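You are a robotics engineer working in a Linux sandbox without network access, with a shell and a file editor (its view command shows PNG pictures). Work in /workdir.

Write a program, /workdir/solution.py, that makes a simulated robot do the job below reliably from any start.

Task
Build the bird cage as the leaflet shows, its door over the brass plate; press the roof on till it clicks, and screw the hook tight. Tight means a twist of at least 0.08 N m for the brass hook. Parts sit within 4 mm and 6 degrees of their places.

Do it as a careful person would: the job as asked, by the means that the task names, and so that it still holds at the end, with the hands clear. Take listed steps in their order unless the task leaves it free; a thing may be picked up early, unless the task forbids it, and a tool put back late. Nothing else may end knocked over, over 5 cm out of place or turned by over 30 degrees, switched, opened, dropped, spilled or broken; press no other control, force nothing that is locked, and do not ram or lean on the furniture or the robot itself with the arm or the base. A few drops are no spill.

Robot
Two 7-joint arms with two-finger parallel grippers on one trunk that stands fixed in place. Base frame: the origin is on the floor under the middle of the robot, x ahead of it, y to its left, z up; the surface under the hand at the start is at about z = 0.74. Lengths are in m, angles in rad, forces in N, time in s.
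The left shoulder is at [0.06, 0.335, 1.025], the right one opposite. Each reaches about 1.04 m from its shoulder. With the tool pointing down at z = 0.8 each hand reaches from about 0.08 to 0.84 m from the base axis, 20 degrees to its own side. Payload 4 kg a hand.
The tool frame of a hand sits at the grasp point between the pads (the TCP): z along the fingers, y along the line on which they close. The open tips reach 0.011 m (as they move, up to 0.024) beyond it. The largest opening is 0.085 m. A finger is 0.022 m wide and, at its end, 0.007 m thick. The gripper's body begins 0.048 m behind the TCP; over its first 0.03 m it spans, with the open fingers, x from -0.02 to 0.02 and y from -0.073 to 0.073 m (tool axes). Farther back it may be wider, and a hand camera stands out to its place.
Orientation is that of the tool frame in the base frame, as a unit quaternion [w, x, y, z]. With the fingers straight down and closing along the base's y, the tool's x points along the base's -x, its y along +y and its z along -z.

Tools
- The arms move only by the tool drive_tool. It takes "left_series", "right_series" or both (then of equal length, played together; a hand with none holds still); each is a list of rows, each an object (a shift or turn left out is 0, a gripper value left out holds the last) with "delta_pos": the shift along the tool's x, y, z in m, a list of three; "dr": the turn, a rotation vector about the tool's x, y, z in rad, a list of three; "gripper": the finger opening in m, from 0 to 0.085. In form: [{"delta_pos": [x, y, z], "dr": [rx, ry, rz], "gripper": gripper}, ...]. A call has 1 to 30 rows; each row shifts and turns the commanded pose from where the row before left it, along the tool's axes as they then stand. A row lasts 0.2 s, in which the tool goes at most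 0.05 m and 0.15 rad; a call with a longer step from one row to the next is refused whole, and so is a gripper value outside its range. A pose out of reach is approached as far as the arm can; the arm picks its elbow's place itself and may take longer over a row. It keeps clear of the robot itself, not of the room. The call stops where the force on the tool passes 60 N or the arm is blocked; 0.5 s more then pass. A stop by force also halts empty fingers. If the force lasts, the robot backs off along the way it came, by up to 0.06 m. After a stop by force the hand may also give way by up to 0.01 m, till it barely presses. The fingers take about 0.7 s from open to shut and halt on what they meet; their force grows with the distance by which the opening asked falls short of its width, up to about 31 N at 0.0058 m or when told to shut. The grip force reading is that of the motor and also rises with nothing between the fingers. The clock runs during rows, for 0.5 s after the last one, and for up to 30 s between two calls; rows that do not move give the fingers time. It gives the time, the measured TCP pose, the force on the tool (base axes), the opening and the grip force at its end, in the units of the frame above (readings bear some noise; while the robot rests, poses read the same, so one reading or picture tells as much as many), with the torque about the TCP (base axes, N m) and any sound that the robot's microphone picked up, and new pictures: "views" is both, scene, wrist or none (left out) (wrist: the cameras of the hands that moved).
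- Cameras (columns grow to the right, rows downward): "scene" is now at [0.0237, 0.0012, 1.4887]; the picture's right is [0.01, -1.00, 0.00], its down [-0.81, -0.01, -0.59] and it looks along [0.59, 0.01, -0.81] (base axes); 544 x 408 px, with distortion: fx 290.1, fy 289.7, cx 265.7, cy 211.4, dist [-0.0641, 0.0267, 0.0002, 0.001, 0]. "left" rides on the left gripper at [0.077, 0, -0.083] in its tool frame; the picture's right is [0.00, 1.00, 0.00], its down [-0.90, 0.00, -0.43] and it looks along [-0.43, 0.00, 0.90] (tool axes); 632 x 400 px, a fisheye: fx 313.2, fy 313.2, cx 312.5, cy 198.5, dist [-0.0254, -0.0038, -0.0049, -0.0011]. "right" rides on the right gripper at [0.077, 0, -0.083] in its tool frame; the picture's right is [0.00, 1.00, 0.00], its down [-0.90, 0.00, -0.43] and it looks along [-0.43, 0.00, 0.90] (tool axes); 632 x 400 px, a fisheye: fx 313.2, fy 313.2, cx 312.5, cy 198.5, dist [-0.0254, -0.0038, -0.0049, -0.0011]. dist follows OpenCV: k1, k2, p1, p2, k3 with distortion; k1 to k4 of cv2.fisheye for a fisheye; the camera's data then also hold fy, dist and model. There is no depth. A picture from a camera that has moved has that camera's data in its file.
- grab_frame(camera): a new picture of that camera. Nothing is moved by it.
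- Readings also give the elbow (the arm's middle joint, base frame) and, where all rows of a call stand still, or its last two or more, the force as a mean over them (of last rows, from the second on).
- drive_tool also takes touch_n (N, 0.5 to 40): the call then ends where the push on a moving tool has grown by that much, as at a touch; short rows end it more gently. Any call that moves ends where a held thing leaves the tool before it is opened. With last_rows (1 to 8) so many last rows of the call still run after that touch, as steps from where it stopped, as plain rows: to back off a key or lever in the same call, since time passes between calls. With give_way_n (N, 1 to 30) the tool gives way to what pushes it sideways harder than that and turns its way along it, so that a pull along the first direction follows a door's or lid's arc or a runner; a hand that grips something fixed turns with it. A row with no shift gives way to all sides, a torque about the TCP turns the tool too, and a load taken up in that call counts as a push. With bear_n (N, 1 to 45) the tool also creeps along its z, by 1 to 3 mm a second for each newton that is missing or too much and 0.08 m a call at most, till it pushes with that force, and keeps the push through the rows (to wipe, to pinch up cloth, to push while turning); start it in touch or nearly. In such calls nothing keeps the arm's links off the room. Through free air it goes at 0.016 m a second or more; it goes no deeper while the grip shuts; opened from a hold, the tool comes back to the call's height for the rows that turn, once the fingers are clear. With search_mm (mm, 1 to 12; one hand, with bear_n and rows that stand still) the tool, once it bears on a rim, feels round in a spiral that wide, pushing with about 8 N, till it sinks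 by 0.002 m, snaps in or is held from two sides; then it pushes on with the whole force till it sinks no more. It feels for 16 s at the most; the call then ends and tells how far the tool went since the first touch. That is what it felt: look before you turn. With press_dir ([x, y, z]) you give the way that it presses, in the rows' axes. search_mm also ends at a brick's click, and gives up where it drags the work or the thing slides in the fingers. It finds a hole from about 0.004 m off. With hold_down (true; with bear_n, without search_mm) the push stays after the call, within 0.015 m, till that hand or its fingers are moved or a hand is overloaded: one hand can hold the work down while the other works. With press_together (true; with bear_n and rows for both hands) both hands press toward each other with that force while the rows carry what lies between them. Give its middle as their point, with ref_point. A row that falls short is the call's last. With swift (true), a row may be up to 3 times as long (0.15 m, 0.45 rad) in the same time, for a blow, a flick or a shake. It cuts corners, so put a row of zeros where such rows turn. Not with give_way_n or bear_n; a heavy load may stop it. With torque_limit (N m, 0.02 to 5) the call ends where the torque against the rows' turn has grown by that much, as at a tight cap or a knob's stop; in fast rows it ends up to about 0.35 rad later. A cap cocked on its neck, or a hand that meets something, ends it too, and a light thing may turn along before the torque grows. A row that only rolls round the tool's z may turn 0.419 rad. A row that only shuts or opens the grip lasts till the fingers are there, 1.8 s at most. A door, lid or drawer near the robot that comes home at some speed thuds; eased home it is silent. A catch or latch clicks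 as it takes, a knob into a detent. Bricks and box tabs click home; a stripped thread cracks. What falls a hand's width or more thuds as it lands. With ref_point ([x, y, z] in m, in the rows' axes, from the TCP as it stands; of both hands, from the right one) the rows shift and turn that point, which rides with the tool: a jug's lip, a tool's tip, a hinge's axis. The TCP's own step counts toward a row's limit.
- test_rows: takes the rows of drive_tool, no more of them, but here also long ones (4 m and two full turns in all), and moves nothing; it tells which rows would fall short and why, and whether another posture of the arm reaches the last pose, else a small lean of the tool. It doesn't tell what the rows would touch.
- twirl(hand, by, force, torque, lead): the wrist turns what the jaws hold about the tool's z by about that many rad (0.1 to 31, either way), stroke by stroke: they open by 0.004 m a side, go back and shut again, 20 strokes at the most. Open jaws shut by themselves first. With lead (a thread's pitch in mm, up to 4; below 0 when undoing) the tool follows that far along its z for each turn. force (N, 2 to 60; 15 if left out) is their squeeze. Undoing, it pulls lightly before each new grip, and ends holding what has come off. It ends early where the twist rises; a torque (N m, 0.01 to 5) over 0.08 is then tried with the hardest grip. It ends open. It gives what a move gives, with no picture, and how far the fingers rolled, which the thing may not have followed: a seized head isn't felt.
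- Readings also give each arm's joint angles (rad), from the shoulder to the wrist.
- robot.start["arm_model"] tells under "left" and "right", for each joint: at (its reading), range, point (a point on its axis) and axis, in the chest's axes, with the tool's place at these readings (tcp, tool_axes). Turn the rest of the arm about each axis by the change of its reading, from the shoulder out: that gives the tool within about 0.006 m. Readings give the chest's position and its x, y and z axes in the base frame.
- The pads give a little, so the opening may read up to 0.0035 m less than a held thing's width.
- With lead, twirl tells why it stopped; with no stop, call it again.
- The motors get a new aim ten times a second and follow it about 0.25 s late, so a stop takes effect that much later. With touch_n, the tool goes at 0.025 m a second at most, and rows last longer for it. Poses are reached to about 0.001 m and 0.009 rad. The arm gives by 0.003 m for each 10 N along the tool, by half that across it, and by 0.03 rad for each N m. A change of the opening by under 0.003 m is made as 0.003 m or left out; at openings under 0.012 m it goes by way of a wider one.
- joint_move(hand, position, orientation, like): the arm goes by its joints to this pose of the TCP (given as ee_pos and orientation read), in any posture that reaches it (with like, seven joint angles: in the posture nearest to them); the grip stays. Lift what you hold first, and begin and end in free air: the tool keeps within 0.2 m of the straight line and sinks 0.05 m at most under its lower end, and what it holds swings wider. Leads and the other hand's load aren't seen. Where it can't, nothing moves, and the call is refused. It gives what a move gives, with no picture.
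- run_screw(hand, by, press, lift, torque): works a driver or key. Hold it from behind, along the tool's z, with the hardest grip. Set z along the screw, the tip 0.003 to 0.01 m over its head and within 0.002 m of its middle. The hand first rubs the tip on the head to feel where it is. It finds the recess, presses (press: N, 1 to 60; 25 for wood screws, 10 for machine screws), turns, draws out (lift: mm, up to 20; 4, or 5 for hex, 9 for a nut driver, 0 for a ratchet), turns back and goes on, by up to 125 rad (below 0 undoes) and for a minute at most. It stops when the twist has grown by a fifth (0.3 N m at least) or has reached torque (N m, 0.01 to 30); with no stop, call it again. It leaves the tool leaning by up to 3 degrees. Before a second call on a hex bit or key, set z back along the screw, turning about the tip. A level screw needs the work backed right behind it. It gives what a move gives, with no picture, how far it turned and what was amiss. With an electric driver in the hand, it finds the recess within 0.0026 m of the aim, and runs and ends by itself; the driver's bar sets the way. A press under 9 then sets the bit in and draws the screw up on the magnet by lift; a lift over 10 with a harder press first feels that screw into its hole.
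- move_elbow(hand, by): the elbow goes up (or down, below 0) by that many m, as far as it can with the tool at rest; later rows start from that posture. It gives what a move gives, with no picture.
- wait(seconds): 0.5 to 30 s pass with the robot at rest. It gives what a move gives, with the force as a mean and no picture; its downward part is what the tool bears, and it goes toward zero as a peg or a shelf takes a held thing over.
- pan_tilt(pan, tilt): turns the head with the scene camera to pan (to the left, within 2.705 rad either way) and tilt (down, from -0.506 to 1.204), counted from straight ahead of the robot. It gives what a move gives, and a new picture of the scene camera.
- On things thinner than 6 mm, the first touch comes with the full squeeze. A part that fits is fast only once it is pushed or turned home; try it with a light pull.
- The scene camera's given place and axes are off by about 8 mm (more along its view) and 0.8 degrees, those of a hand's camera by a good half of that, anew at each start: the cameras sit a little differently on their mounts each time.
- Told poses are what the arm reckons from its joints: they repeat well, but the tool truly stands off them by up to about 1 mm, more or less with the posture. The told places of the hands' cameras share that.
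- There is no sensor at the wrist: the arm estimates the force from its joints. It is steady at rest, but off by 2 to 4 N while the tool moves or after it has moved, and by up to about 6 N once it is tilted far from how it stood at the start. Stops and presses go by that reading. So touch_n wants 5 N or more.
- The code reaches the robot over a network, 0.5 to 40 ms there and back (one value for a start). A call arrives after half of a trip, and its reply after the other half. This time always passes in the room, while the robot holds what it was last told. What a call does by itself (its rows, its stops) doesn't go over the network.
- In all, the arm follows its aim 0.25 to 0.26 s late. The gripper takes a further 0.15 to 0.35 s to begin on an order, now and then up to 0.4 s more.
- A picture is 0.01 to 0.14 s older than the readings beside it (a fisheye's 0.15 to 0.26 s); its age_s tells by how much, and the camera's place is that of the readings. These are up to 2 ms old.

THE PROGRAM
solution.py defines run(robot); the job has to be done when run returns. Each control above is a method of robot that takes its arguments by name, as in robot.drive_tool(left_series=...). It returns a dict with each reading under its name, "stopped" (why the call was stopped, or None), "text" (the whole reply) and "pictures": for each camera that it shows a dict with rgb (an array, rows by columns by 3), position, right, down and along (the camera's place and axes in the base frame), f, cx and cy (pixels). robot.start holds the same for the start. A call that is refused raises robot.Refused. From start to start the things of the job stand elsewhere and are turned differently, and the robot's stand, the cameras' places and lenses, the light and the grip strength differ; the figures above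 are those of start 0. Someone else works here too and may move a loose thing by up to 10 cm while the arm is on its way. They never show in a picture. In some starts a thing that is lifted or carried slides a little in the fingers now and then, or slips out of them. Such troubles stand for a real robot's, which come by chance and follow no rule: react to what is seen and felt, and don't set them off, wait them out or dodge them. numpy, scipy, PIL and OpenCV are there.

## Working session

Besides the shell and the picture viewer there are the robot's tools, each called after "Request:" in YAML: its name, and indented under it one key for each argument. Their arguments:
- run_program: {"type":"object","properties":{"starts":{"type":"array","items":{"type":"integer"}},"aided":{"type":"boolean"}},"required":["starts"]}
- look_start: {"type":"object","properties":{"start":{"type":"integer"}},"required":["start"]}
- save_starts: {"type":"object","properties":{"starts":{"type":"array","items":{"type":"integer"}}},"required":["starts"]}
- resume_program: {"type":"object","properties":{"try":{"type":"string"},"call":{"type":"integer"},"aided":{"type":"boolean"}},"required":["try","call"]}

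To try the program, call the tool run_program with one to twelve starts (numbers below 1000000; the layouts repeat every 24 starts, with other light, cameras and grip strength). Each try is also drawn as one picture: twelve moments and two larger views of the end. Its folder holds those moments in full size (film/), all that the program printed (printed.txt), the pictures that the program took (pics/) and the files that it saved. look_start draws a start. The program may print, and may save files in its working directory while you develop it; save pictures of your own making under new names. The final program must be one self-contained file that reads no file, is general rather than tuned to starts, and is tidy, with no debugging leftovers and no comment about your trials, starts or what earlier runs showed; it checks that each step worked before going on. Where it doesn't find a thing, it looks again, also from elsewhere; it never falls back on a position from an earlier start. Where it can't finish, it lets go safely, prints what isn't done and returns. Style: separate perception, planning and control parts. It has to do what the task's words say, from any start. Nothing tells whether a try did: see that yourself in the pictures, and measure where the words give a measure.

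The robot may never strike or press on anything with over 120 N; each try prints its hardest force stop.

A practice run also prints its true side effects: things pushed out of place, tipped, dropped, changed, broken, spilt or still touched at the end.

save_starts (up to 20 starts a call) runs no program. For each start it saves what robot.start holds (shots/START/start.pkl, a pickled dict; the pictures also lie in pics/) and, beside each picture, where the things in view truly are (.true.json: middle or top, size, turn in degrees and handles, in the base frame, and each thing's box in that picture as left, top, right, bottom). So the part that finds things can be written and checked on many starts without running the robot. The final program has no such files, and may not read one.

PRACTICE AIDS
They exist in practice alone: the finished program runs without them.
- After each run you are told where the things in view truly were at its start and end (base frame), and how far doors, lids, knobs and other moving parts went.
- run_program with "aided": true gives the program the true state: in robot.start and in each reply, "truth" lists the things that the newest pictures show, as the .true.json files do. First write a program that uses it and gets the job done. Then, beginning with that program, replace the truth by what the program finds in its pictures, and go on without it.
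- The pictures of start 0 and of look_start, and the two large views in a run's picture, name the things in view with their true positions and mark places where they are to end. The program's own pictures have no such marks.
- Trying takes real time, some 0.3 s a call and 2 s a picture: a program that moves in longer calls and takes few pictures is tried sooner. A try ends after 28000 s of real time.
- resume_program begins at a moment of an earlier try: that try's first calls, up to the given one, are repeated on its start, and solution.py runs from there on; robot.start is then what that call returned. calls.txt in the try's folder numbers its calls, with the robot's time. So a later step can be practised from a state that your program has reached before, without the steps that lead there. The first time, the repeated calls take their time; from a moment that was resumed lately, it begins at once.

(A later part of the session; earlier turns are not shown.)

```bash
cd /workdir; cat src/60_arm.py src/70_crew.py
```

```text
# ======================================================================================
# Control: the arms
# ======================================================================================

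class Trouble(Exception):
    """Something did not go as planned."""


class Rig:
    """The robot, its newest readings and a count of the clicks heard."""

    def __init__(self, robot):
        self.robot = robot
        self.readings = dict(robot.start)
        self.clicks = 0

    def call(self, control, **arguments):
        try:
            reply = getattr(self.robot, control)(**arguments)
        except self.robot.Refused as refusal:
            raise Trouble(f"the robot refused {control}: {refusal}") from refusal
        self.readings.update(reply)
        self.clicks += bool(re.search(r"heard:.*(snap|click)", reply["text"]))
        return reply


class Arm:
    """One arm and its load, whose pose it keeps up to date."""
    WIDE = 0.085

    def __init__(self, rig, side):
        self.rig, self.side = rig, side
        self.camera = Camera(side)
        self.aim = self.pose        # the pose last commanded
        self.lag = np.eye(4)        # from the pose reached to the pose commanded, on average
        self.way_back = None        # the pose through which it leaves a tight spot
        self.load = None
        self.hold = None            # the load's pose in the tool frame
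        self.load_width = None

    def reading(self, name):
        return np.array(self.rig.readings[f"{self.side}_{name}"])

    @property
    def pose(self):
        pose = shift(*self.reading("ee_pos"))
        pose[:3, :3] = Rotation.from_quat(np.roll(self.reading("orientation"), -1)).as_matrix()
        return pose

    @property
    def opening(self):
        return float(self.reading("gripper_width"))

    @property
    def push(self):
        """The force with which the tool bears down."""
        return self.reading("contact_force")[2]

    @property
    def hand(self):
        return Thing("hand", hand_shape(round(self.opening, 3)), self.pose)

    def carry(self, load):
        """Notes that the fingers hold this thing, as it is now thought to stand."""
        self.load, self.hold, self.load_width = load, inverse(self.pose) @ load.pose, self.opening

    def command(self, control, **arguments):
        reply = self.rig.call(control, **arguments)
        if "out of reach" in reply["text"]:
            reply["stopped"] = reply["stopped"] or "out of reach"
        if reply["stopped"]:
            self.aim = self.pose
        if self.load:
            self.load.pose = self.pose @ self.hold
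            if "left the tool" in reply["text"] or self.opening < self.load_width / 2:
                lost, self.load = self.load, None
                raise Trouble(f"the {lost.name} slipped out of the fingers")
        return reply

    def play(self, rows, **options):
        return self.command("drive_tool", **{f"{self.side}_series": rows}, **options)["stopped"]

    def follow(self, path, opening=None, **options):
        """Drives through the poses, one to a row. Returns why it stopped, or None."""
        for first in range(0, len(path), 30):
            rows = []
            for pose in path[first:first + 30]:
                step = untwist(inverse(self.aim) @ pose)
                step = np.r_[step[:3].round(4), step[3:].round(3)]      # as finely as the robot takes them
                self.aim = self.aim @ twist(step)
                rows.append({"delta_pos": step[:3].tolist(), "dr": step[3:].tolist()})
            if opening is not None:
                rows[0]["gripper"] = float(opening)
            stopped = self.play(rows, **options)
            if stopped:
                return stopped
        return None

    def move(self, goal, step=0.04, angle=7.0, **options):
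        return self.follow(line_path(self.aim, goal, step, angle), **options)

    def bring(self, place, step, angle=7.0, long_way=False, **options):
        """Moves the load to this place. Returns why it stopped, or None.

        Each move misses its aim a little by chance, so only the average miss is made up for.
        The arm ignores changes of under a millimetre, so the way ends in a short stroke from above.
        """
        self.lag = blend(self.lag, inverse(self.pose) @ self.aim, 0.2)
        goal = place @ inverse(self.hold) @ self.lag
        way = line_path(self.aim, raised(goal, 3 * MM), step, angle, long_way)
        return self.follow(way + line_path(way[-1], goal, 0.0016), **options)

    def sink(self, z, step, force):
        """Lowers the load to this height. Returns whether it touched something first."""
        top = self.aim
        touched = bool(self.move(raised(top, z - self.load.pose[2, 3]), step, touch_n=force))
        if touched:
            self.aim = at_height(top, self.pose[2, 3])
        return touched

    def feel(self, force, width):
        """Bears down and feels round for the load to sink in, then eases off."""
        down = (-UP @ self.aim[:3, :3]).tolist()
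        self.play([{}] * 5, bear_n=force, search_mm=width, press_dir=down)
        self.play([{}] * 4, bear_n=1, press_dir=down)
        self.aim = self.pose

    def travel(self, goal, joints=None):
        """Goes by the joints, so that it arrives in a chosen posture."""
        joints = posture(self.side, goal).joints if joints is None else joints
        if joints is None:
            raise Trouble(f"the {self.side} arm cannot reach its next pose")
        quaternion = np.roll(Rotation.from_matrix(goal[:3, :3]).as_quat(), 1)
        stopped = self.command("joint_move", hand=self.side, position=goal[:3, 3].tolist(),
                               orientation=quaternion.tolist(), like=joints.tolist())["stopped"]
        self.aim, self.lag = self.pose if stopped else goal, np.eye(4)
        if gap(self.pose, goal)[0] > 10 * MM:
            raise Trouble(f"the {self.side} arm was stopped on its way: {stopped}")

    def grip(self, opening):
        self.load = None
        self.play([{"gripper": float(opening)}])
        return self.opening

    def twirl(self, by, torque, lead):
        """Screws on what is between the jaws. Returns how far it turned, and whether the torque was reached."""
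        reply = self.command("twirl", hand=self.side, by=by, force=15, torque=torque, lead=lead)
        self.aim = self.pose
        return abs(float(reply["fingers rolled"])), "rose to the torque" in (reply["stopped"] or "")

    def look(self):
        self.command("wait", seconds=0.5)
        reply = self.rig.call("grab_frame", camera=self.side)
        return Picture(reply["pictures"][self.side], self.camera, self.opening)

    def look_along(self, arc):
        """Takes a picture at each end of an arc of poses, and comes back to its first one."""
        pictures = [self.look() for _ in arc[:1]]
        if len(arc) > 1:
            self.follow(path_through(arc))
            pictures.append(self.look())
            self.follow(path_through(arc[::-1]))
        return pictures


# ======================================================================================
# Control: both arms at the table
# ======================================================================================

# Rounds of places (x, y on the hand's own side, camera's elevation and distance) from which the table is searched.
OVERVIEWS = [[(0.52, 0.28, 85, 0.40), (0.70, 0.25, 78, 0.44)],
             [(0.52, 0.13, 85, 0.42), (0.58, 0.38, 88, 0.42)],
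             [(0.46, 0.22, 90, 0.38), (0.64, 0.16, 75, 0.42)]]
# Azimuth, elevation and roll of the views of the frame on which the left camera is calibrated.
FRAME_VIEWS = [(-10, 55, 180), (-75, 55, 135), (-35, 65, 0)]
# How a hand looks at the place where something fell.
SEARCH_VIEWS = [View(0, 85, 0.33), View(-60, 55, 0.3), View(0, 45, 0.3), View(60, 55, 0.3)]


class Crew:
    """The two arms and what they have seen."""

    def __init__(self, robot):
        self.rig = Rig(robot)
        self.arms = {side: Arm(self.rig, side) for side in SIGN}
        self.scene = Scene()

    def other(self, arm):
        return self.arms["left" if arm.side == "right" else "right"]

    def arm_for(self, thing):
        return self.arms["left" if thing.pose[1, 3] > self.scene.frame.pose[1, 3] else "right"]

    def clear_hands(self):
        """Lifts both hands and brings in one that stands over or beyond the railing."""
        for arm in self.arms.values():
            if abs(arm.aim[1, 3]) > 0.45:
                arm.move(at_height(shift(x=0.25 - arm.aim[0, 3]) @ arm.aim, 1.2))
                if arm.aim[2, 3] < 1.17 or arm.move(shift(y=0.36 * SIGN[arm.side] - arm.aim[1, 3]) @ arm.aim):
                    raise Trouble(f"the {arm.side} hand cannot pass over the railing")
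            elif arm.aim[2, 3] < 1.08:
                arm.move(at_height(arm.aim, 1.08))

    def rise(self, arm):
        """Takes an empty hand out of a tight spot and above all that stands on the table."""
        if arm.way_back is not None:
            arm.move(arm.way_back, 0.015)
            arm.way_back = None
        top = max(thing.shape.bounds(thing.pose)[1][2] for thing in self.scene.scenery())
        height = np.clip(top + 0.09, TRAVEL_Z, TRAVEL_Z + 0.09)
        if arm.aim[2, 3] < TRAVEL_Z - 5 * MM:
            arm.move(lofted(arm.side, arm.aim))
        if arm.aim[2, 3] < height - 0.02:
            arm.move(drawn_in(arm.side, at_height(arm.aim, height)))

    def park(self, *arms):
        for arm in arms or sorted(self.arms.values(), key=lambda arm: arm.way_back is None):
            rest = shift(0.33, 0.38 * SIGN[arm.side], 1.14) @ turn("x", 180)
            if gap(arm.aim, rest)[0] > 0.01:
                self.rise(arm)
                arm.travel(rest)

    def take_view(self, arm, target, wish, loads, passing, hovering):
        """Brings a hand's camera to look at target. Returns the arc that it can look from; it may be empty."""
        self.rise(arm)
        views = plan_views(arm.side, target, wish, self.scene.things + loads, passing, hovering)
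        for way, arc, joints in itertools.islice(views, 8):
            try:
                arm.travel(way[0], joints)
            except Trouble:
                continue
            arm.way_back = way[1]
            arm.follow(path_through(way + arc[:1]), opening=Arm.WIDE)
            return arc
        return []

    def tour(self, views):
        """Takes pictures with each hand in turn; views gives the poses for a side's sign."""
        pictures = []
        self.park()
        for arm in self.arms.values():
            arm.grip(Arm.WIDE)
            for view in views(SIGN[arm.side]):
                arm.travel(lofted(arm.side, view))
                pictures.append(arm.look())
            self.park(arm)
        return pictures

    def overviews(self):
        """Yields pictures of the table, each time with more of them."""
        pictures = []
        for spots in OVERVIEWS:
            pictures += self.tour(lambda sign: [viewpoint((x, sign * y, TABLE_Z + 0.02), 0, elevation, distance)
                                                for x, y, elevation, distance in spots])
            yield pictures

    def survey(self):
        """Finds the frame, calibrates the hand cameras on it and finds all else."""
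        scene = self.scene
        for pictures in self.overviews():
            scene.calibrate_on_pads(pictures)
            if not scene.find(scene.frame, pictures):
                continue
            middle = scene.frame.pose[:3, 3] + (0, 0, 0.08)
            views = self.tour(lambda sign: [viewpoint(middle, sign * azimuth, elevation, 0.36, sign * roll)
                                            for azimuth, elevation, roll in FRAME_VIEWS])
            scene.face_plate(pictures + views)
            if not scene.calibrate_on_frame(views):
                raise Trouble("the cameras could not be calibrated on the frame")
            if scene.take_stock(pictures):
                self.look_around()
            return
        raise Trouble("the cage frame is not found")

    def look_around(self):
        """Finds everything anew, looking from more places till all is seen."""
        for pictures in self.overviews():
            missing = self.scene.take_stock(pictures)
            if not missing:
                return
        raise Trouble("not found: " + ", ".join(thing.name for thing in missing))

    def find_again(self, thing):
        """Finds everything anew after some trouble with a thing, which may have been moved or have fallen."""
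        scene = self.scene
        for attempt, pictures in enumerate(self.overviews()):
            if thing in scene.fallen:
                scene.lose(thing)
            missing = scene.take_stock(pictures)
            if scene.frame in missing:
                continue
            if thing not in missing:
                return
            if attempt and thing not in scene.holders:
                scene.lose(thing)
            if thing in scene.fallen and self.find_fallen(thing, pictures):
                return
        raise Trouble(f"the {thing.name} is not found")

    def find_fallen(self, part, overviews):
        """Looks closely at where a part fell, and then at where it seems to lie. Returns whether it was found."""
        spot = np.r_[self.scene.fallen[part][:2, 3], TABLE_Z + 0.04]
        for _ in range(2):
            sure = self.scene.find_fallen(part, overviews + self.look_about(spot))
            looked_at, spot = spot, apply(part.pose, part.shape.middle)
            if np.linalg.norm(spot - looked_at) < 0.12:
                break
        return sure

    def look_about(self, spot):
        """Pictures of a spot from all sides that the hands can reach."""
        pictures = []
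        self.park()
        for arm in self.arms.values():
            other = self.other(arm)
            parked = body(other.side, other.pose, other.reading("elbow"))
            for wish in SEARCH_VIEWS:
                if self.take_view(arm, spot, wish, [], [], parked):
                    pictures.append(arm.look())
            self.park(arm)
        return pictures

    def locate(self, arm, thing, play):
        if not self.scene.relocate(thing, [arm.look()], play):
            raise Trouble(f"the {thing.name} is not where it was")

    def grasp(self, arm, part, grips, grip, joints):
        """Closes the fingers on a part, looking at it twice on the way."""
        def tool():
            return trued(part.pose) @ grip

        self.park(self.other(arm))
        self.rise(arm)
        arm.travel(lofted(arm.side, tool()), joints)
        arm.grip(grips.opening)
        self.locate(arm, part, ROUGH)
        arm.move(raised(tool() @ shift(z=-BACK_OFF), 0.01))
        self.locate(arm, part, FINE)
        part.pose = trued(part.pose)
        self.close_on(arm, part, grips, grip)

    @staticmethod
    def close_on(arm, part, grips, grip):
        tool = part.pose @ grip
        arm.way_back = tool @ shift(z=-BACK_OFF)
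        if arm.move(arm.way_back) or (arm.move(tool, 0.005, touch_n=9) and gap(arm.pose, tool)[0] > 3 * MM):
            raise Trouble(f"the hand met something on its way to the {part.name}")
        if abs(arm.grip(0) - grips.width) > min(2.5 * MM, grips.width / 2):
            arm.grip(grips.opening)
            raise Trouble(f"the fingers did not close on the {part.name}")
        arm.way_back = None

    @staticmethod
    def let_go(arm, opening, back=BACK_OFF):
        arm.grip(opening)
        arm.move(arm.aim @ shift(z=-back), 0.01)
```

```bash
cd /workdir; cat src/75_handling.py src/80_job.py
```

```text
# ======================================================================================
# Control: one part's way into the cage
# ======================================================================================

FLAT_SLIP = spread(3, 0.8, 3, 0.8, 2.5, 0.8)
ROUND_SLIP = spread(3, 0.8, 3, 1.2, 3, 1.2)

# seat: gives the part's goal; entry: how far above it the part first meets what receives it;
# receivers: the parts that it goes into, with their play; slip: its play in the fingers (tool axes);
# view: from where the other hand watches;
# standoff: how far beside its seat, along the seat's y, it comes down to its entry.
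Step = namedtuple("Step", "part grips seat entry receivers slip view standoff", defaults=[0.0])


class Handling:
    """Takes one part to its seat with one hand, while the other one watches."""
    FASTENS = False
    SEATED = 4 * MM     # a part that stops higher than this over its seat has not gone in
    OFFSETS = [upright(x * MM, y * MM, 0, yaw) for x, y, yaw in (
        (0, 0, 0), (0, 0, 0), (0, 0.6, 0), (0, -0.6, 0), (1.2, 0, 0), (-1.2, 0, 0),
        (0, 1.2, 0), (0, -1.2, 0), (0, 0, 0.4), (0, 0, -0.4), (0, 1.8, 0), (0, -1.8, 0))]

    def __init__(self, crew, step):
        self.crew, self.scene, self.step, self.part = crew, crew.scene, step, step.part
        route = Route(step.part, step.seat(), step.grips, self.scene.things)
        near = crew.arm_for(step.part)
        far = crew.other(near)
        for self.arm, giver in ((near, None), (far, None), (far, near), (near, far)):
            self.plan = route.relayed(giver.side, self.arm.side) if giver else route.direct(self.arm.side)
            if self.plan:
                break
        else:
            raise Trouble(f"there is no way to take the {step.part.name} to its place")
        self.helper = crew.other(self.arm)
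        self.lookout = []   # the helper's arc of views
        self.height = carry_height(step.part.shape, step.seat())
        self.anchors = {thing: inverse(self.scene.frame.pose) @ thing.pose for thing in step.receivers}

    def goal(self, above=0.0, beside=0.0):
        return raised(self.step.seat() @ shift(y=beside) @ self.plan.goal_turn, above)

    @property
    def over_goal(self):
        return at_height(self.goal(beside=self.step.standoff), self.height)

    @property
    def above_seat(self):
        return self.part.pose[2, 3] - self.goal()[2, 3]

    def run(self):
        scene, part, plan = self.scene, self.part, self.plan
        if plan.relay:
            lifter, grips, grip, joints = self.helper, RELAY_GRIPS[part.shape], plan.relay.grip, plan.relay.joints
        else:
            lifter, grips, grip, joints = self.arm, self.step.grips, plan.start_turn @ plan.grip, plan.joints
        self.crew.grasp(lifter, part, grips, grip, joints)
        holder, origin = scene.company(part)[0], part.pose
        trail = way_out(lifter.side, part.shape, origin, grip, self.height)
        scene.take_out(part)
        try:
            self.lift(lifter, trail)
            if plan.relay:
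                self.take_over()
            self.carry_over()
            self.insert()
        except Trouble:
            if self.put_back(lifter, trail, grips):
                scene.put_in(part, holder)
                part.pose = origin
            else:
                scene.lose(part)
            raise
        scene.put_in(part, scene.frame)
        self.finish()

    def lift(self, arm, trail):
        low, free, high = trail
        arm.carry(self.part)
        if arm.follow(line_path(low, free, 0.01) + line_path(free, high, 0.025)):
            raise Trouble(f"the {self.part.name} could not be lifted")

    def take_over(self):
        """The other hand lifts the part and holds it out, and the working hand takes it."""
        arm, giver, part, plan, grips = self.arm, self.helper, self.part, self.plan, self.step.grips
        grip = plan.start_turn @ plan.grip
        giver.move(plan.relay.meeting @ plan.relay.grip, 0.03, 6)
        arm.travel(part.pose @ grip @ shift(z=-STAND_BY), plan.joints)
        arm.grip(grips.opening)
        for back in (0.08, BACK_OFF):
            arm.move(part.pose @ grip @ shift(z=-back), 0.02)
            if not self.scene.sight(part, giver.pose, ROUND_SLIP, [giver.look(), arm.look()], [giver.hand, arm.hand]):
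                raise Trouble(f"the {part.name} is not seen in the hand")
            giver.carry(part)
        self.crew.close_on(arm, part, grips, grip)
        arm.carry(part)
        self.crew.let_go(giver, RELAY_GRIPS[part.shape].opening, 2 * BACK_OFF)
        self.crew.park(giver)
        arm.move(lay_by(arm.side, self.over_goal @ plan.grip), 0.03, 6)

    def watch(self, hover, passing=()):
        """Brings the other hand's camera up to the seat, clear of the working arm and its load at these poses."""
        stops = [*passing, hover]
        elbows = posture(self.arm.side, stops).elbow
        if elbows is None:
            elbows = [self.arm.reading("elbow")] * len(stops)
        bodies = [body(self.arm.side, pose, elbow) for pose, elbow in zip(stops, elbows)]
        loads = [Thing("load", self.part.shape, pose @ self.arm.hold) for pose in stops if self.arm.load]
        target = self.goal(self.step.entry + 0.02)[:3, 3]
        self.lookout = self.crew.take_view(self.helper, target, self.step.view, loads, bodies, bodies[-1])

    def carry_over(self):
        arm, grip = self.arm, self.plan.grip
        self.part.pose = self.part.pose @ self.plan.start_turn
        arm.carry(self.part)
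        self.sight(against_cage=False)
        way = line_path(arm.aim, self.over_goal @ grip, 0.03, 6, self.plan.long_way)
        self.watch(self.goal(self.step.entry) @ grip, way[len(way) // 2::3] + [way[-1], self.goal() @ grip])
        if arm.bring(self.over_goal, 0.03, 6, self.plan.long_way):
            raise Trouble(f"the {self.part.name} could not be carried to the cage")
        self.align(lambda: self.over_goal, 3 * MM)
        if arm.sink(self.goal(self.step.entry + 0.016)[2, 3], 0.005, 9):
            raise Trouble(f"the {self.part.name} met something on its way down")

    def sight(self, against_cage=True):
        """Finds how the part sits in the fingers and, over the cage, how it stands to that."""
        pictures, hands = [self.arm.look()] + self.helper.look_along(self.lookout), [self.arm.hand]
        if against_cage and not self.scene.refit_cage(pictures, hands):
            raise Trouble("the cage is not where it was")
        for thing, place in self.anchors.items():
            thing.pose = self.scene.frame.pose @ place
        if not self.scene.sight(self.part, self.arm.pose, self.step.slip, pictures, hands,
                                self.step.receivers if against_cage else None):
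            raise Trouble(f"the {self.part.name} is not seen in the hand")
        self.arm.carry(self.part)

    def align(self, place, tolerance):
        """Looks and moves the part to place(), till none of its corners has had far to go."""
        corners = np.array([self.part.shape.low, self.part.shape.high])
        for _ in range(3):
            self.sight()
            misses = np.linalg.norm(apply(self.part.pose, corners) - apply(place(), corners), axis=1)
            self.arm.bring(place(), 0.003, 1.0, touch_n=9)
            if misses.max() < tolerance:
                return

    def insert(self):
        hover = self.step.entry + 0.005
        for offset in self.OFFSETS:
            self.align(lambda: self.goal(hover) @ offset, 3 * MM)
            if self.lower(self.goal()[2, 3], self.step.entry):
                return
            self.arm.move(raised(self.arm.aim, max(hover - self.above_seat, 3 * MM)), 0.005)
        raise Trouble(f"the {self.part.name} does not go in")

    def enter(self, z):
        """Lowers the part gently into its opening. Returns whether it went in without a touch."""
        return not self.arm.sink(z, 0.0015, 6)

    def lower(self, floor, entry):
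        """Lowers the part through an opening that is entry above floor. Returns whether it came down."""
        if self.enter(floor + max(entry - 0.008, -0.002)):
            if self.part.pose[2, 3] < floor + 0.01 or not self.arm.sink(floor + 0.005, 0.005, 10):
                self.arm.sink(floor - 0.003, 0.0015, 6)
        return self.part.pose[2, 3] < floor + self.SEATED

    def put_back(self, arm, trail, grips):
        """Takes the part back along the trail on which it was lifted. Returns whether it was let go there."""
        low, free, high = trail
        with contextlib.suppress(Trouble):
            if arm.load:
                in_hand = arm.hold if arm is self.helper else inverse(self.plan.grip)
                if np.linalg.norm((arm.pose - low)[:2, 3]) > 0.01:
                    arm.move(raised(arm.aim, max(high[2, 3] - arm.aim[2, 3], 0)), 0.01)
                    arm.bring(high @ in_hand, 0.03, 6, self.plan.long_way and gap(arm.aim, high)[1] > 60)
                arm.bring(free @ in_hand, 0.025)
                arm.sink((low @ in_hand)[2, 3] - 2 * MM, 0.003, 6)
                self.crew.let_go(arm, grips.release)
                return True
        return False

    def finish(self):
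        self.crew.let_go(self.arm, self.step.grips.release)
        self.check(self.goal)

    def check(self, place):
        """Looks whether the part, which has been let go, stands at place()."""
        part = self.part
        pictures, hands = [self.arm.look()] + self.helper.look_along(self.lookout[:1]), [self.arm.hand]
        self.scene.refit_cage(pictures, hands)
        if not self.scene.sight(part, part.pose, spread(2, 2, 2, 1.5, 1.5, 1.5), pictures, hands, {}):
            if not self.FASTENS:
                self.scene.lose(part)
            raise Trouble(f"the {part.name} is not seen in its place")
        distance, degrees = gap(part.pose, place())
        if distance > 4 * MM or degrees > 6:
            raise Trouble(f"the {part.name} is {distance / MM:.0f} mm and {degrees:.0f} degrees off its place")


class PegHandling(Handling):
    """Also feels for the opening when a round part lands on its rim."""
    PRESS = 4

    def enter(self, z):
        if not super().enter(z) and self.above_seat > 1.2 * MM:
            self.arm.feel(self.PRESS, 3)
        return True


class RoofHandling(Handling):
    """Also presses the roof on till it clicks."""
    FASTENS = True
    SEATED = 6 * MM
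    HARDEST_PRESS = 48

    def finish(self):
        arm, clicks = self.arm, self.crew.rig.clicks
        touch, idle = arm.aim, arm.push
        for _ in range(16):
            stopped = arm.move(raised(arm.aim, -1.5 * MM))
            if stopped or self.crew.rig.clicks > clicks or arm.push - idle > self.HARDEST_PRESS:
                break
        arm.move(at_height(arm.aim, min(touch[2, 3], arm.pose[2, 3])), 0.003)
        if self.crew.rig.clicks == clicks:
            self.crew.let_go(arm, self.step.grips.release)
            self.scene.take_out(self.part)
            raise Trouble("the roof did not click")
        super().finish()


class HookHandling(PegHandling):
    """Also screws the hook down from the top of the thread, which is its seat."""
    FASTENS = True
    SEATED = 2.7 * MM
    PRESS = 8
    TORQUE = 0.18

    def finish(self):
        arm = self.arm
        arm.grip(self.step.grips.opening)
        arm.move(levelled(self.part.pose) @ self.plan.grip, 0.002, 1.0)
        self.crew.park(self.helper)
        for _ in range(10):
            turned, stopped = arm.twirl(15, self.TORQUE, THREAD_PITCH / MM)
            tight, empty = stopped and turned < 1, arm.opening < self.step.grips.width
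            if tight or empty:
                break
        self.crew.let_go(arm, Arm.WIDE)
        if empty:
            self.scene.lose(self.part)
            raise Trouble("the hook came off its stud")
        self.watch(arm.aim)
        self.part.shape, self.part.pose = COLLAR, self.goal(-THREAD)
        self.check(lambda: self.goal(-THREAD))
        if not tight:
            raise Trouble("the hook did not come tight")


# ======================================================================================
# Control: the job
# ======================================================================================

IN_GROOVES = spread(0.7, 0.4, 0.3, 0.15, 0.1, 0.15)


def leaflet(scene):
    """The steps in the leaflet's order."""
    frame = scene.frame

    def grille_step(part, facing):
        view = View(-12, 28, 0.26, -50) if facing % 180 else View(-75, 35, 0.26, 50)
        return Step(part, GRILLE_GRIPS, lambda: grille_seat(frame.pose, facing), POST_TOP - SILL, {}, FLAT_SLIP, view)

    def cup_step(part, side):
        return Step(part, CUP_GRIPS, lambda: scene.back.pose @ shift(*(RING * (side, 1, 1) + (0, 1, -9.5)) * MM),
                    0.010, {scene.back: IN_GROOVES}, ROUND_SLIP, View(-45, 50, 0.24), 0.006)

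    return [
        Step(scene.pan, PAN_GRIPS, lambda: frame.pose @ shift(z=RECESS), SILL - RECESS, {},
             spread(3, 1, 3, 2, 2, 0.5), View(-45, 55, 0.32)),
        grille_step(scene.sides[0], 90), grille_step(scene.sides[1], -90), grille_step(scene.back, 180),
        cup_step(scene.cups[0], 1), cup_step(scene.cups[1], -1),
        Step(scene.perch, PERCH_GRIPS, lambda: frame.pose @ turn("z", 90) @ shift(z=SILL + 0.076), 0.014,
             {side: IN_GROOVES for side in scene.sides}, spread(3, 0.8, 2, 0.2, 2.5, 0.5), View(-15, 40, 0.26)),
        grille_step(scene.front, 0),
        Step(scene.door, DOOR_GRIPS, lambda: scene.front.pose @ shift(0, -0.0063, 0.016), 0.053,
             {scene.front: IN_GROOVES}, ROUND_SLIP, View(-60, 35, 0.2), -0.012),
        Step(scene.roof, ROOF_GRIPS, lambda: frame.pose @ shift(z=POST_TOP), PIN_TOP - POST_TOP, {},
             spread(3, 1, 3, 1.5, 2.5, 2), View(-45, 35, 0.3)),
        Step(scene.hook, HOOK_GRIPS, lambda: scene.roof.pose @ shift(z=HUB_TOP + THREAD), STUD_TOP - HUB_TOP - THREAD,
             {scene.roof: spread(0.7, 0.7, 0.5, 0.2, 0.2, 0.3)}, spread(3, 0.8, 2, 1.5, 2.5, 4), View(-40, 15, 0.19)),
    ]


class Job:
    """Works through the leaflet, looking round and trying again when a step goes wrong."""
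    TRIES = 6

    def __init__(self, robot):
        self.crew = Crew(robot)
        self.scene = self.crew.scene
        self.steps = leaflet(self.scene)    # those still to do
        self.rack_home = None

    def run(self):
        crew, scene = self.crew, self.scene
        crew.clear_hands()
        self.persist(crew.survey)
        while self.steps:
            step = self.steps[0]
            self.persist(lambda: self.install(step), step.part)
            self.steps.pop(0)
            print(f"The {step.part.name} is in place.")
            if step.part is scene.back:
                self.persist(self.return_rack, scene.rack)
        crew.park()

    def persist(self, action, subject=None):
        for tries_left in reversed(range(self.TRIES)):
            try:
                return action()
            except Trouble as trouble:
                print(f"Trouble: {trouble}.")
                fastened = subject in (self.scene.roof, self.scene.hook) and self.scene.frame in self.scene.company(subject)
                if fastened or not tries_left or any(arm.load for arm in self.crew.arms.values()):
                    raise
            if subject:
                self.crew.find_again(subject)

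    def install(self, step):
        scene = self.scene
        if step.part is not scene.front and step.part in scene.holders[scene.rack]:
            self.fetch_rack(step)
        kind = {CUP: PegHandling, ROOF: RoofHandling, HOOK: HookHandling}.get(step.part.shape, Handling)
        kind(self.crew, step).run()

    def fetch_rack(self, step):
        """Moves the rack if this grille is out of easy reach; if it can, so that the next ones are in reach too."""
        scene, side = self.scene, self.crew.arm_for(self.scene.rack).side
        plan = Route(step.part, step.seat(), step.grips, scene.things).direct(side)
        if plan is None or plan.cost > 18:
            seats = [(later.part, later.seat()) for later in self.steps
                     if later.part in scene.holders[scene.rack] and later.part is not scene.front]
            others = scene.scenery(scene.company(scene.rack) + [scene.table])
            for count in range(len(seats), 0, -1):
                if self.drag_rack(reach_price(side, scene.rack, dict(seats[:count]), others)):
                    break

    def return_rack(self):
        if self.rack_home is None:
            return
        for _ in range(3):
            distance, degrees = gap(self.scene.rack.pose, self.rack_home)
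            if (distance < 0.02 and degrees < 12) or not self.drag_rack(home_price(self.rack_home)):
                break
        distance, degrees = gap(self.scene.rack.pose, self.rack_home)
        if distance > 0.045 or degrees > 27:
            print("Not done: the grille rack is not back where it stood.")

    def drag_rack(self, price):
        """Draws the rack by its front grille to the place that price likes best. Returns whether there is one."""
        crew, scene = self.crew, self.scene
        rack, front, arm = scene.rack, scene.front, crew.arm_for(scene.rack)
        riders = scene.company(rack)
        stops = plan_drag(arm.side, rack, front, scene.scenery(riders + [scene.table]), price)
        if stops is None:
            return False
        grip, joints = plan_handle_grip(arm.side, stops, inverse(rack.pose) @ levelled(front.pose))
        crew.grasp(arm, front, GRILLE_GRIPS, grip, joints)
        if self.rack_home is None:
            self.rack_home = rack.pose
        group = Group(riders, rack.pose)
        hold = inverse(rack.pose) @ arm.aim
        arm.follow([pose @ hold for pose in path_through([rack.pose] + stops[1:], 0.008, 2.5)])
        group.pose = at_height(levelled(arm.pose @ inverse(hold)), TABLE_Z)
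        group.commit()
        crew.let_go(arm, GRILLE_GRIPS.release)
        crew.rise(arm)
        crew.locate(arm, rack, ROUGH)
        return True

    def give_up(self):
        """Sets down what is still held, takes the hands away and tells what is left."""
        print("Not done: " + (", ".join(step.part.name for step in self.steps) or "parking the hands") + ".")
        for arm in self.crew.arms.values():
            with contextlib.suppress(Trouble):
                if arm.load:
                    arm.sink(TABLE_Z, 0.005, 6)
                    self.crew.let_go(arm, min(arm.opening + 0.01, Arm.WIDE))
            with contextlib.suppress(Trouble):
                self.crew.park(arm)


def run(robot):
    job = Job(robot)
    try:
        job.run()
    except Trouble:
        job.give_up()
    else:
        print("The cage is built, the roof has clicked and the hook is tight.")
```

```bash
cd /workdir; cat src/25_search.py src/30_scene.py
```

```text
# ======================================================================================
# Perception: searching the whole table by colour
# ======================================================================================

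class Chart:
    """Views from above, at any height, of how well the pictures' colours suit each material."""
    CELL = 0.003
    LEVEL = 0.008
    X, Y = np.meshgrid(np.arange(0.25, 1.06, CELL), np.arange(-0.76, 0.74, CELL), indexing="ij")
    RIM = 55        # cells around the part of the table that is searched
    UNSEEN = -0.15  # the log odds of a place that no picture shows

    def __init__(self, pictures, known):
        self.odds = {picture: np.where(self._clear(picture, known), self._odds(picture), np.float32(self.UNSEEN))
                     for picture in pictures}
        self.layers = {}

    @staticmethod
    def _odds(picture):
        """Log odds at each pixel: of each material against the bare table, and of the table against the rest."""
        tones = picture.tones(cv2.GaussianBlur(picture.rgb, (0, 0), 0.6))
        likely = np.array([likeness(tones, colour) for colour in COLOURS]) + 0.1
        table = likely[MATERIAL["table"]]
        odds = likely / np.maximum(table, 0.35)
        odds[[MATERIAL["table"], MATERIAL["hollow"]]] = table / np.maximum(table, likely[MATERIAL["china"]].clip(0.35))
        return np.log(odds).astype(np.float32)

    @staticmethod
    def _clear(picture, known):
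        """1 where a pixel shows the table or what stands on it, 0 where it shows the hand or a known thing."""
        a, b = (angles.ravel() for angles in np.meshgrid(np.arange(-1.1, 1.1, 0.02), np.arange(-0.7, 0.7, 0.02)))
        rays = np.c_[np.sin(a) * np.cos(b), np.sin(b), np.cos(a) * np.cos(b)] @ picture.view[:3, :3].T
        eye = picture.view[:3, 3]
        blocks = [Thing("hand", picture.pads, picture.tool)] + [thing for thing in known if thing.shape is not TABLE]
        clear = np.ones(picture.rgb.shape[:2], np.float32)
        for pixel in picture.project(eye + rays[first_hits(blocks, eye, rays)[0] < 2])[0]:
            cv2.circle(clear, np.rint(pixel).astype(int).tolist(), 8, 0, -1)
        return clear

    def layer(self, material, level):
        if (material, level) not in self.layers:
            points = np.dstack([self.X, self.Y, np.full_like(self.X, TABLE_Z + level * self.LEVEL)])
            total, weights = 0.3 * self.UNSEEN, 0.3
            for picture, odds in self.odds.items():
                if (picture, level) not in self.layers:
                    pixels, inside = picture.project(points)
                    weight = inside * unit(picture.view[:3, 3] - points)[..., 2] ** 4
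                    self.layers[picture, level] = np.clip(pixels, -10, 2000).astype(np.float32), weight.astype(np.float32)
                pixels, weight = self.layers[picture, level]
                total = total + weight * cv2.remap(odds[material], pixels, None, cv2.INTER_LINEAR)
                weights = weights + weight
            layer = total / weights
            self.layers[material, level] = (layer + cv2.dilate(layer, np.ones((3, 3)))) / 2
        return self.layers[material, level]

    def _template(self, shape):
        """Points on a shape's top and on the table around it, about as many of each kind."""
        x, y = np.meshgrid(*(np.arange(shape.low[i] - 0.013, shape.high[i] + 0.014, 2 * MM) for i in (0, 1)))
        eye = np.array([0, 0, 9.0])
        rays = unit(np.c_[x.ravel(), y.ravel(), np.zeros(x.size)] - eye)
        depth, material, _ = first_hits([Thing("sought", shape, np.eye(4))], eye, rays)
        bare = material == MATERIAL["unknown"]
        points = eye + rays * np.where(bare, 9 / -rays[:, 2], depth)[:, None]
        material[bare] = MATERIAL["table"]
        hollow = material == MATERIAL["hollow"]
        points[hollow, 2] = np.median(points[~bare & ~hollow, 2])
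        near, far = (cv2.dilate((~bare).reshape(x.shape).astype(np.uint8), np.ones((k, k))).ravel() for k in (5, 15))
        kinds = np.c_[material, np.rint(points[:, 2] / self.LEVEL).astype(int)]
        usable = ~bare | (far > near)
        chance, chosen = np.random.default_rng(0), []
        for kind in np.unique(kinds[usable], axis=0):
            members = np.flatnonzero(usable & (kinds == kind).all(1))
            chosen += list(chance.choice(members, min(int(2 * math.sqrt(len(members))), 80, len(members)), replace=False))
        return points[chosen, :2], kinds[chosen]

    def places(self, shape, yaws):
        """Yields the upright poses at which the colours suit the shape, the best first."""
        points, kinds = self._template(shape)
        rim, (rows, columns) = self.RIM, self.X.shape
        scores = np.zeros((len(yaws), rows - 2 * rim, columns - 2 * rim), np.float32)
        for score, yaw in zip(scores, yaws):
            cells = np.rint(points @ turn("z", yaw)[:2, :2].T / self.CELL).astype(int).clip(-rim, rim) + rim
            for (i, j), kind in zip(cells, kinds):
                score += self.layer(*kind)[i:i + score.shape[0], j:j + score.shape[1]]
        x, y = self.X[rim:-rim, rim:-rim], self.Y[rim:-rim, rim:-rim]
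        while True:
            k, i, j = np.unravel_index(scores.argmax(), scores.shape)
            yield upright(x[i, j], y[i, j], TABLE_Z, yaws[k])
            alike = abs((np.array(yaws) - yaws[k] + 180) % 360 - 180) < 10
            scores[alike[:, None, None] & (np.hypot(x - x[i, j], y - y[i, j]) < 0.016)] = -np.inf


class Strays:
    """The space over the table, marked where the pictures show a shape's colours that no known thing accounts for."""
    CELL = 0.004
    LOW, HIGH = np.array([0.38, -0.64, TABLE_Z - 0.008]), np.array([0.87, 0.58, TABLE_Z + 0.25])
    FLIPS = [np.eye(4)] + [turn(axis, 180) for axis in "xyz"]
    ALL_WAYS = [turn("z", 137.5 * i) @ turn("y", math.acos(z) / DEG) for i, z in enumerate(np.linspace(-0.98, 0.98, 50))]

    def __init__(self, shape, pictures, known):
        self.shape = shape
        cells = np.stack(np.meshgrid(*(np.arange(a, b, self.CELL) for a, b in zip(self.LOW, self.HIGH)), indexing="ij"), -1)
        total, views = np.zeros((2, *cells.shape[:3]), np.float32)
        for picture in pictures:
            odds, depth = self._odds(picture, known)
            for points, slab_total, slab_views in zip(cells, total, views):
                pixels, inside = picture.project(points)
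                u, v = np.rint(pixels[inside]).astype(int).T
                clear = np.linalg.norm(points[inside] - picture.view[:3, 3], axis=1) < depth[v // 2, u // 2] + 2 * MM
                slab_total[inside] += clear * odds[v, u]
                slab_views[inside] += clear
        self.odds = (total - 1.5) / (views + 1.5)

    def _odds(self, picture, known):
        """At each pixel, the log odds of the shape's materials against those expected there, and the depth expected."""
        rays = picture.rays(2)
        depth, material, _ = first_hits(known + [Thing("hand", picture.pads, picture.tool)],
                                        picture.view[:3, 3], rays.reshape(-1, 3))
        tones, material = picture.tones(cv2.GaussianBlur(picture.rgb, (0, 0), 0.6)), material.reshape(rays.shape[:2])
        own = np.max([likeness(tones, COLOURS[index]) for index in set(self.shape.materials) - {MATERIAL["hollow"]}], 0)
        expected = np.zeros_like(own)
        for index in np.unique(material):
            there = cv2.resize(cv2.dilate((material == index).astype(np.uint8), np.ones((3, 3))), own.shape[::-1])
            expected = np.maximum(expected, there * likeness(tones, COLOURS[index]))
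        return np.log((own + 0.1) / (expected + 0.1)), depth.reshape(material.shape)

    def places(self):
        """Poses at which the shape covers most of what is marked, with the turns that colours cannot tell apart."""
        found, turns = (self._blobs()[:3], self.ALL_WAYS) if self.shape is CUP else (self._covers()[:8], self.FLIPS)
        return [pose @ tumble @ shift(*-self.shape.middle) for pose in found for tumble in turns]

    def _blobs(self):
        volume = gaussian_filter(np.maximum(self.odds, -1), 2)
        peaks = np.argwhere(volume == maximum_filter(volume, 15))
        return [shift(*self.LOW + peak * self.CELL) for peak in peaks[np.argsort(-volume[tuple(peaks.T)])]]

    def _covers(self):
        chance, points = np.random.default_rng(0), self.shape.filling(160) - self.shape.middle
        radius = np.linalg.norm(points, axis=1).max()

        def scores(volume, turns, spots):
            cells = np.rint((points @ turns.as_matrix().transpose(0, 2, 1) + spots[:, None] - self.LOW) / self.CELL)
            return volume.take(np.ravel_multi_index(cells.astype(int).transpose(2, 0, 1), volume.shape, "clip")).mean(1)

        # Many poses start with one of their points on a marked cell. They climb by chance steps; the worse ones drop out.
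        marked = np.maximum(self.odds, 0).ravel().astype(float) ** 2 + 1e-9
        seeds = np.transpose(np.unravel_index(chance.choice(marked.size, 20000, p=marked / marked.sum()), self.odds.shape))
        turns = Rotation.random(len(seeds), random_state=0)
        spots = self.LOW + seeds * self.CELL - turns.apply(points[chance.integers(len(points), size=len(seeds))])
        for keep, stride in ((5000, 0.16), (1500, 0.1), (600, 0.05), (400, 0.025)):
            step = stride * (radius + 0.02)
            volume = gaussian_filter(np.maximum(self.odds, -1), 0.4 * step / self.CELL)
            best = np.argsort(-scores(volume, turns, spots))[:keep]
            turns, spots = turns[best], spots[best]
            score = scores(volume, turns, spots)
            for _ in range(30):
                shifts, spins = chance.normal(0, step, (2, keep, 3)) * chance.random((2, keep, 1))
                new_turns = Rotation.from_rotvec(spins / radius) * turns
                new_score = scores(volume, new_turns, spots + shifts)
                better = (new_score > score)[:, None]
                turns = Rotation.from_quat(np.where(better, new_turns.as_quat(), turns.as_quat()))
                spots, score = spots + better * shifts, np.maximum(score, new_score)
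        poses = []
        for index in np.argsort(-score):
            pose = twist(np.r_[spots[index], turns[index].as_rotvec()])
            if all(np.linalg.norm((pose - other)[:3, 3]) > 0.012 or pose[:3, 2] @ other[:3, 2] < 0.9 for other in poses):
                poses.append(pose)
        return poses


# ======================================================================================
# Perception: the things on the table
# ======================================================================================

ROUGH = spread(7, 7, 0, 0, 0, 4)
FINE = spread(2, 2, 0, 0, 0, 1.2)
LOOSE = spread(1.5, 1.5, 1.5, 1.2, 1.2, 1.2)        # more play than this marks a way in which a part can slip
POOR_FIT, GOOD_FIT, SURE_FIT = 0.25, 0.4, 0.6      # shares of a thing's edges that are found
# Guesses at a part's slide in the fingers: how far down (mm), the widening of its play, the reach of the
# search (pixels) and the support needed.
SLIDES = [(0, 1, 14, POOR_FIT), (0, 2.5, 22, GOOD_FIT), (7, 2, 18, GOOD_FIT), (15, 2, 18, GOOD_FIT)]

# The yaws at which each shape is sought, counted from its last one.
YAWS = {FRAME: range(-44, 45, 4), PAN: range(-45, 45, 5), ROOF: range(-44, 45, 4), RACK: range(-180, 180, 4),
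        PERCH_HOLDER: range(-90, 90, 5), DOOR_HOLDER: range(-180, 180, 6), CUP: [0]}


def arm_errors(pictures):
    return {picture: ARM_ERROR for picture in pictures}


def nearest(pictures, pose, count):
    return sorted(pictures, key=lambda picture: np.linalg.norm((picture.view - pose)[:2, 3]))[:count]


class Scene:
    """All things of the job, as last seen."""

    def __init__(self):
        self.frame = Thing("cage frame", FRAME)
        self.pan = Thing("floor pan", PAN)
        self.rack = Thing("grille rack", RACK)
        self.front = Thing("front grille", FRONT_GRILLE)
        self.sides = [Thing(f"{which} side grille", SIDE_GRILLE) for which in ("first", "second")]
        self.back = Thing("back grille", BACK_GRILLE)
        self.cups = [Thing(f"{which} seed cup", CUP) for which in ("first", "second")]
        self.perch = Thing("perch", PERCH)
        self.perch_holder = Thing("perch holder", PERCH_HOLDER)
        self.door = Thing("sliding door", DOOR)
        self.door_holder = Thing("door holder", DOOR_HOLDER)
        self.roof = Thing("roof", ROOF)
        self.hook = Thing("hook", HOOK)
        self.table = Thing("table", TABLE, np.eye(4))
        self.grilles = [self.front, *self.sides, self.back]
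        self.things = [self.frame, self.pan, self.roof, self.rack, *self.grilles, self.perch_holder, self.perch,
                       self.door_holder, self.door, self.hook, *self.cups]
        # The holder that each part comes in, and its place there.
        self.homes = {self.perch: (self.perch_holder, shift(z=0.032)),
                      self.door: (self.door_holder, shift(-0.025, 0, SHELF)),
                      self.hook: (self.door_holder, shift(0.045, 0, SHELF) @ turn("z", 90)),
                      **{grille: (self.rack, shift(0, slot, SHELF)) for grille, slot in zip(self.grilles, SLOTS)}}
        for part, (_, place) in self.homes.items():
            part.pose = NOWHERE @ place
        self.fallen = {}        # the parts that may lie any way up, and the poses from which they fell
        # The parts that each holder has in it, and how far they may shift there.
        self.holders = {self.frame: [], self.rack: list(self.grilles), self.perch_holder: [self.perch],
                        self.door_holder: [self.door, self.hook]}
        self.slack = {self.frame: spread(1, 1, 0, 0, 0, 1), self.rack: spread(4, 0.6, 0, 1.2, 0, 0.3),
                      self.perch_holder: spread(4, 0.7, 0, 0, 0, 0.5), self.door_holder: spread(2, 1, 0, 1.5, 0, 2)}

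    def company(self, thing):
        """The thing with its holder and all else that is in that holder, the holder first."""
        for holder, parts in self.holders.items():
            if thing is holder or thing in parts:
                return [holder, *parts]
        return [thing]

    def take_out(self, part):
        """Notes that a part is on its own, at a known pose."""
        self.fallen.pop(part, None)
        for parts in self.holders.values():
            if part in parts:
                parts.remove(part)

    def put_in(self, part, holder):
        self.take_out(part)
        if holder is not part:
            self.holders[holder].append(part)

    def lose(self, part):
        """Notes that a part has to be searched for, any way up."""
        start = self.fallen.get(part, part.pose)
        self.take_out(part)
        self.fallen[part], part.pose = start, NOWHERE

    def scenery(self, without=()):
        return [thing for thing in self.things + [self.table] if thing not in without]

    def adjust(self, members, pictures, play, enough=GOOD_FIT):
        """Refits things that stand together. Returns whether they were seen there."""
        group = Group(members, levelled(members[0].pose))
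        fit = Fit(pictures, [group], self.scenery(members), {group: play, **arm_errors(pictures)}).search().refine()
        seen = fit.best_support(group) > enough
        if seen:
            group.commit()
        return seen

    def settle(self, holder, pictures):
        """Refits a holder's parts one by one, then the holder. Returns those of them that were seen."""
        plays = {**{part: self.slack[holder] for part in self.holders[holder]}, holder: FINE}
        return [thing for thing, play in plays.items() if self.adjust([thing], pictures, play)]

    def relocate(self, thing, pictures, play):
        """Refits a thing near where it was; one in a holder with that holder first. Returns whether it was seen."""
        members = self.company(thing)
        if len(members) == 1:
            return self.adjust(members, pictures, play)
        return self.adjust(members, pictures, play, POOR_FIT) and thing in self.settle(members[0], pictures)

    def upright_places(self, thing, pictures, count):
        members = self.company(thing)
        yaws = np.add(YAWS[thing.shape], yaw_of(thing.pose))
        places = Chart(pictures, self.scenery(members)).places(Group(members, thing.pose).shape, yaws)
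        return list(itertools.islice(places, count))

    def find(self, thing, pictures):
        """Searches the table for a thing, with all that it holds. Returns those of them that were found."""
        members = self.company(thing)
        group, scenery = Group(members, thing.pose), self.scenery(members)
        best, found = SURE_FIT if len(members) == 1 else GOOD_FIT, None
        for group.pose in [thing.pose] + self.upright_places(thing, pictures, 5):
            near = nearest(pictures, group.pose, 2)
            fit = Fit(near, [group], scenery, {group: ROUGH, **arm_errors(near)}).search().refine()
            if fit.support(group) > best and thing.shape.room_among(group.pose, scenery) > -4 * MM:
                best, found = fit.support(group), (group.pose, near)
        if found is None:
            return []
        group.pose, near = found
        group.commit()
        return members if len(members) == 1 or thing is self.frame else self.settle(thing, near)

    def find_fallen(self, part, pictures):
        """Puts a part that may lie any way up at the pose that suits the pictures best. Returns whether that is sure."""
        shape, scenery = part.shape, self.scenery([part])

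        def refit(pose, play, count):
            part.pose = pose
            group = Group([part], pose @ shift(*shape.middle))
            near = nearest(pictures, group.pose, count)
            fit = Fit(near, [group], scenery, {group: play, **arm_errors(near)}).search().refine()
            group.commit()
            sunk = min(shape.room_among(part.pose, scenery), 0)
            # A grille looks much alike from both sides, but it seldom spins round as it falls.
            spun = part in self.grilles and part.pose[:3, 0] @ self.fallen[part][:3, 0] < 0
            return fit.surplus(group) * math.exp(-(sunk / 0.008) ** 2 - 0.2 * spun), part.pose

        part.pose = NOWHERE
        poses = [pose for pose in Strays(shape, pictures, scenery).places() if shape is not PAN or tilt_of(pose) < 90]
        if part in self.homes:
            poses.append(self.homes[part][0].pose @ self.homes[part][1])
        else:
            poses += self.upright_places(part, pictures, 3)
        swing = min(1 + 5 * MM / np.linalg.norm(shape.middle - shape.low) / DEG, 12)
        for play, count in ((spread(4, 4, 4, swing, swing, swing), 4), (spread(2, 2, 2, 3, 3, 3), 8)):
            merits, poses = zip(*sorted((refit(pose, play, count) for pose in poses), key=lambda pair: -pair[0])[:8])
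        afloat = shape.bounds(poses[0])[0][2] - TABLE_Z
        part.pose = raised(poses[0], -afloat if afloat < 4 * MM else 0)
        if shape is PERCH:
            part.pose = part.pose @ turn("x", math.atan2(-part.pose[2, 1], part.pose[2, 2]) / DEG)
        in_rack = inverse(self.rack.pose) @ part.pose
        if part in self.grilles and tilt_of(in_rack) < 6 and (abs(in_rack[:3, 3] - (0, 0, SHELF)) < (0.03, 0.1, 0.005)).all():
            self.put_in(part, self.rack)
        return merits[0] > 3.5

    def take_stock(self, pictures):
        """Finds everything anew. Returns the things that are not seen."""
        seen = []
        for thing in self.things:
            if thing is self.company(thing)[0] and thing.shape in YAWS and thing not in self.fallen:
                seen += self.find(thing, pictures)
        return [thing for thing in self.things if thing not in seen]

    def face_plate(self, pictures):
        """Turns the frame's pose so that its brass plate lies where the most brass is seen."""
        def brass(pose, picture):
            pixels, inside = picture.project(apply(pose, PLATE))
            return np.mean(inside * likeness(picture.tones(picture.sample(pixels[None]))[0], COLOURS[MATERIAL["brass"]]))

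        self.frame.pose = max((self.frame.pose @ turn("z", yaw) for yaw in QUARTERS),
                              key=lambda pose: sum(brass(pose, picture) ** 2 for picture in pictures))

    @staticmethod
    def calibrate_on_pads(pictures):
        """Fits the hand cameras' mounting errors to the finger pads."""
        for camera in {picture.camera: None for picture in pictures}:
            own = [picture for picture in pictures if picture.camera is camera]
            camera.pose = np.eye(4)
            Fit(own, [], [], {camera: MOUNT_ERROR}, fingers=True).search(40).search(24).search(10).refine()

    def calibrate_on_frame(self, pictures):
        """Fits the mounting errors to the pads and the frame at once. Returns whether all pictures agree."""
        Fit(pictures, [self.frame], self.scenery(), {self.frame: ROUGH}).search().refine()
        free = {self.frame: ROUGH, **{picture.camera: MOUNT_ERROR for picture in pictures}, **arm_errors(pictures)}
        fit = Fit(pictures, [self.frame], self.scenery(), free, fingers=True).refine((3, 2, 1.5)).refine()
        return all(fit.support(self.frame, picture) > GOOD_FIT for picture in pictures)

    def refit_cage(self, pictures, hands):
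        """Refits the frame, which may slide, and moves its parts along. Returns whether it was seen."""
        cage = Group(self.company(self.frame), self.frame.pose)
        free = {self.frame: FINE, **arm_errors(pictures)}
        seen = Fit(pictures, [self.frame], self.scenery() + hands, free).search().refine().best_support(self.frame)
        if seen > POOR_FIT:
            cage.pose = self.frame.pose
        cage.commit()
        return seen > POOR_FIT

    def sight(self, part, pivot, play, pictures, hands, receivers=None):
        """Fits a part that may have moved about pivot. Returns whether it was seen.

        With receivers (the parts that it goes into, with their play) it is fitted against the cage.
        """
        held = Group([part], pivot)
        cage = {} if receivers is None else {self.frame: 0 * FINE, **receivers}
        best, found = -1, None
        for sag, widening, reach, enough in SLIDES:
            held.pose = raised(pivot, -sag * MM)
            free = {held: play * np.where(play > LOOSE, widening, 1), **arm_errors(pictures), **cage}
            fit = Fit(pictures, [held, *cage], self.scenery([part]) + hands, free).search(reach).refine()
            if fit.best_support(held) > enough and fit.support(held) > best + 0.07:
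                best, found = fit.support(held), held.pose
            if best > 0.7:
                break
        if found is not None:
            held.pose = found
            held.commit()
        return found is not None
```

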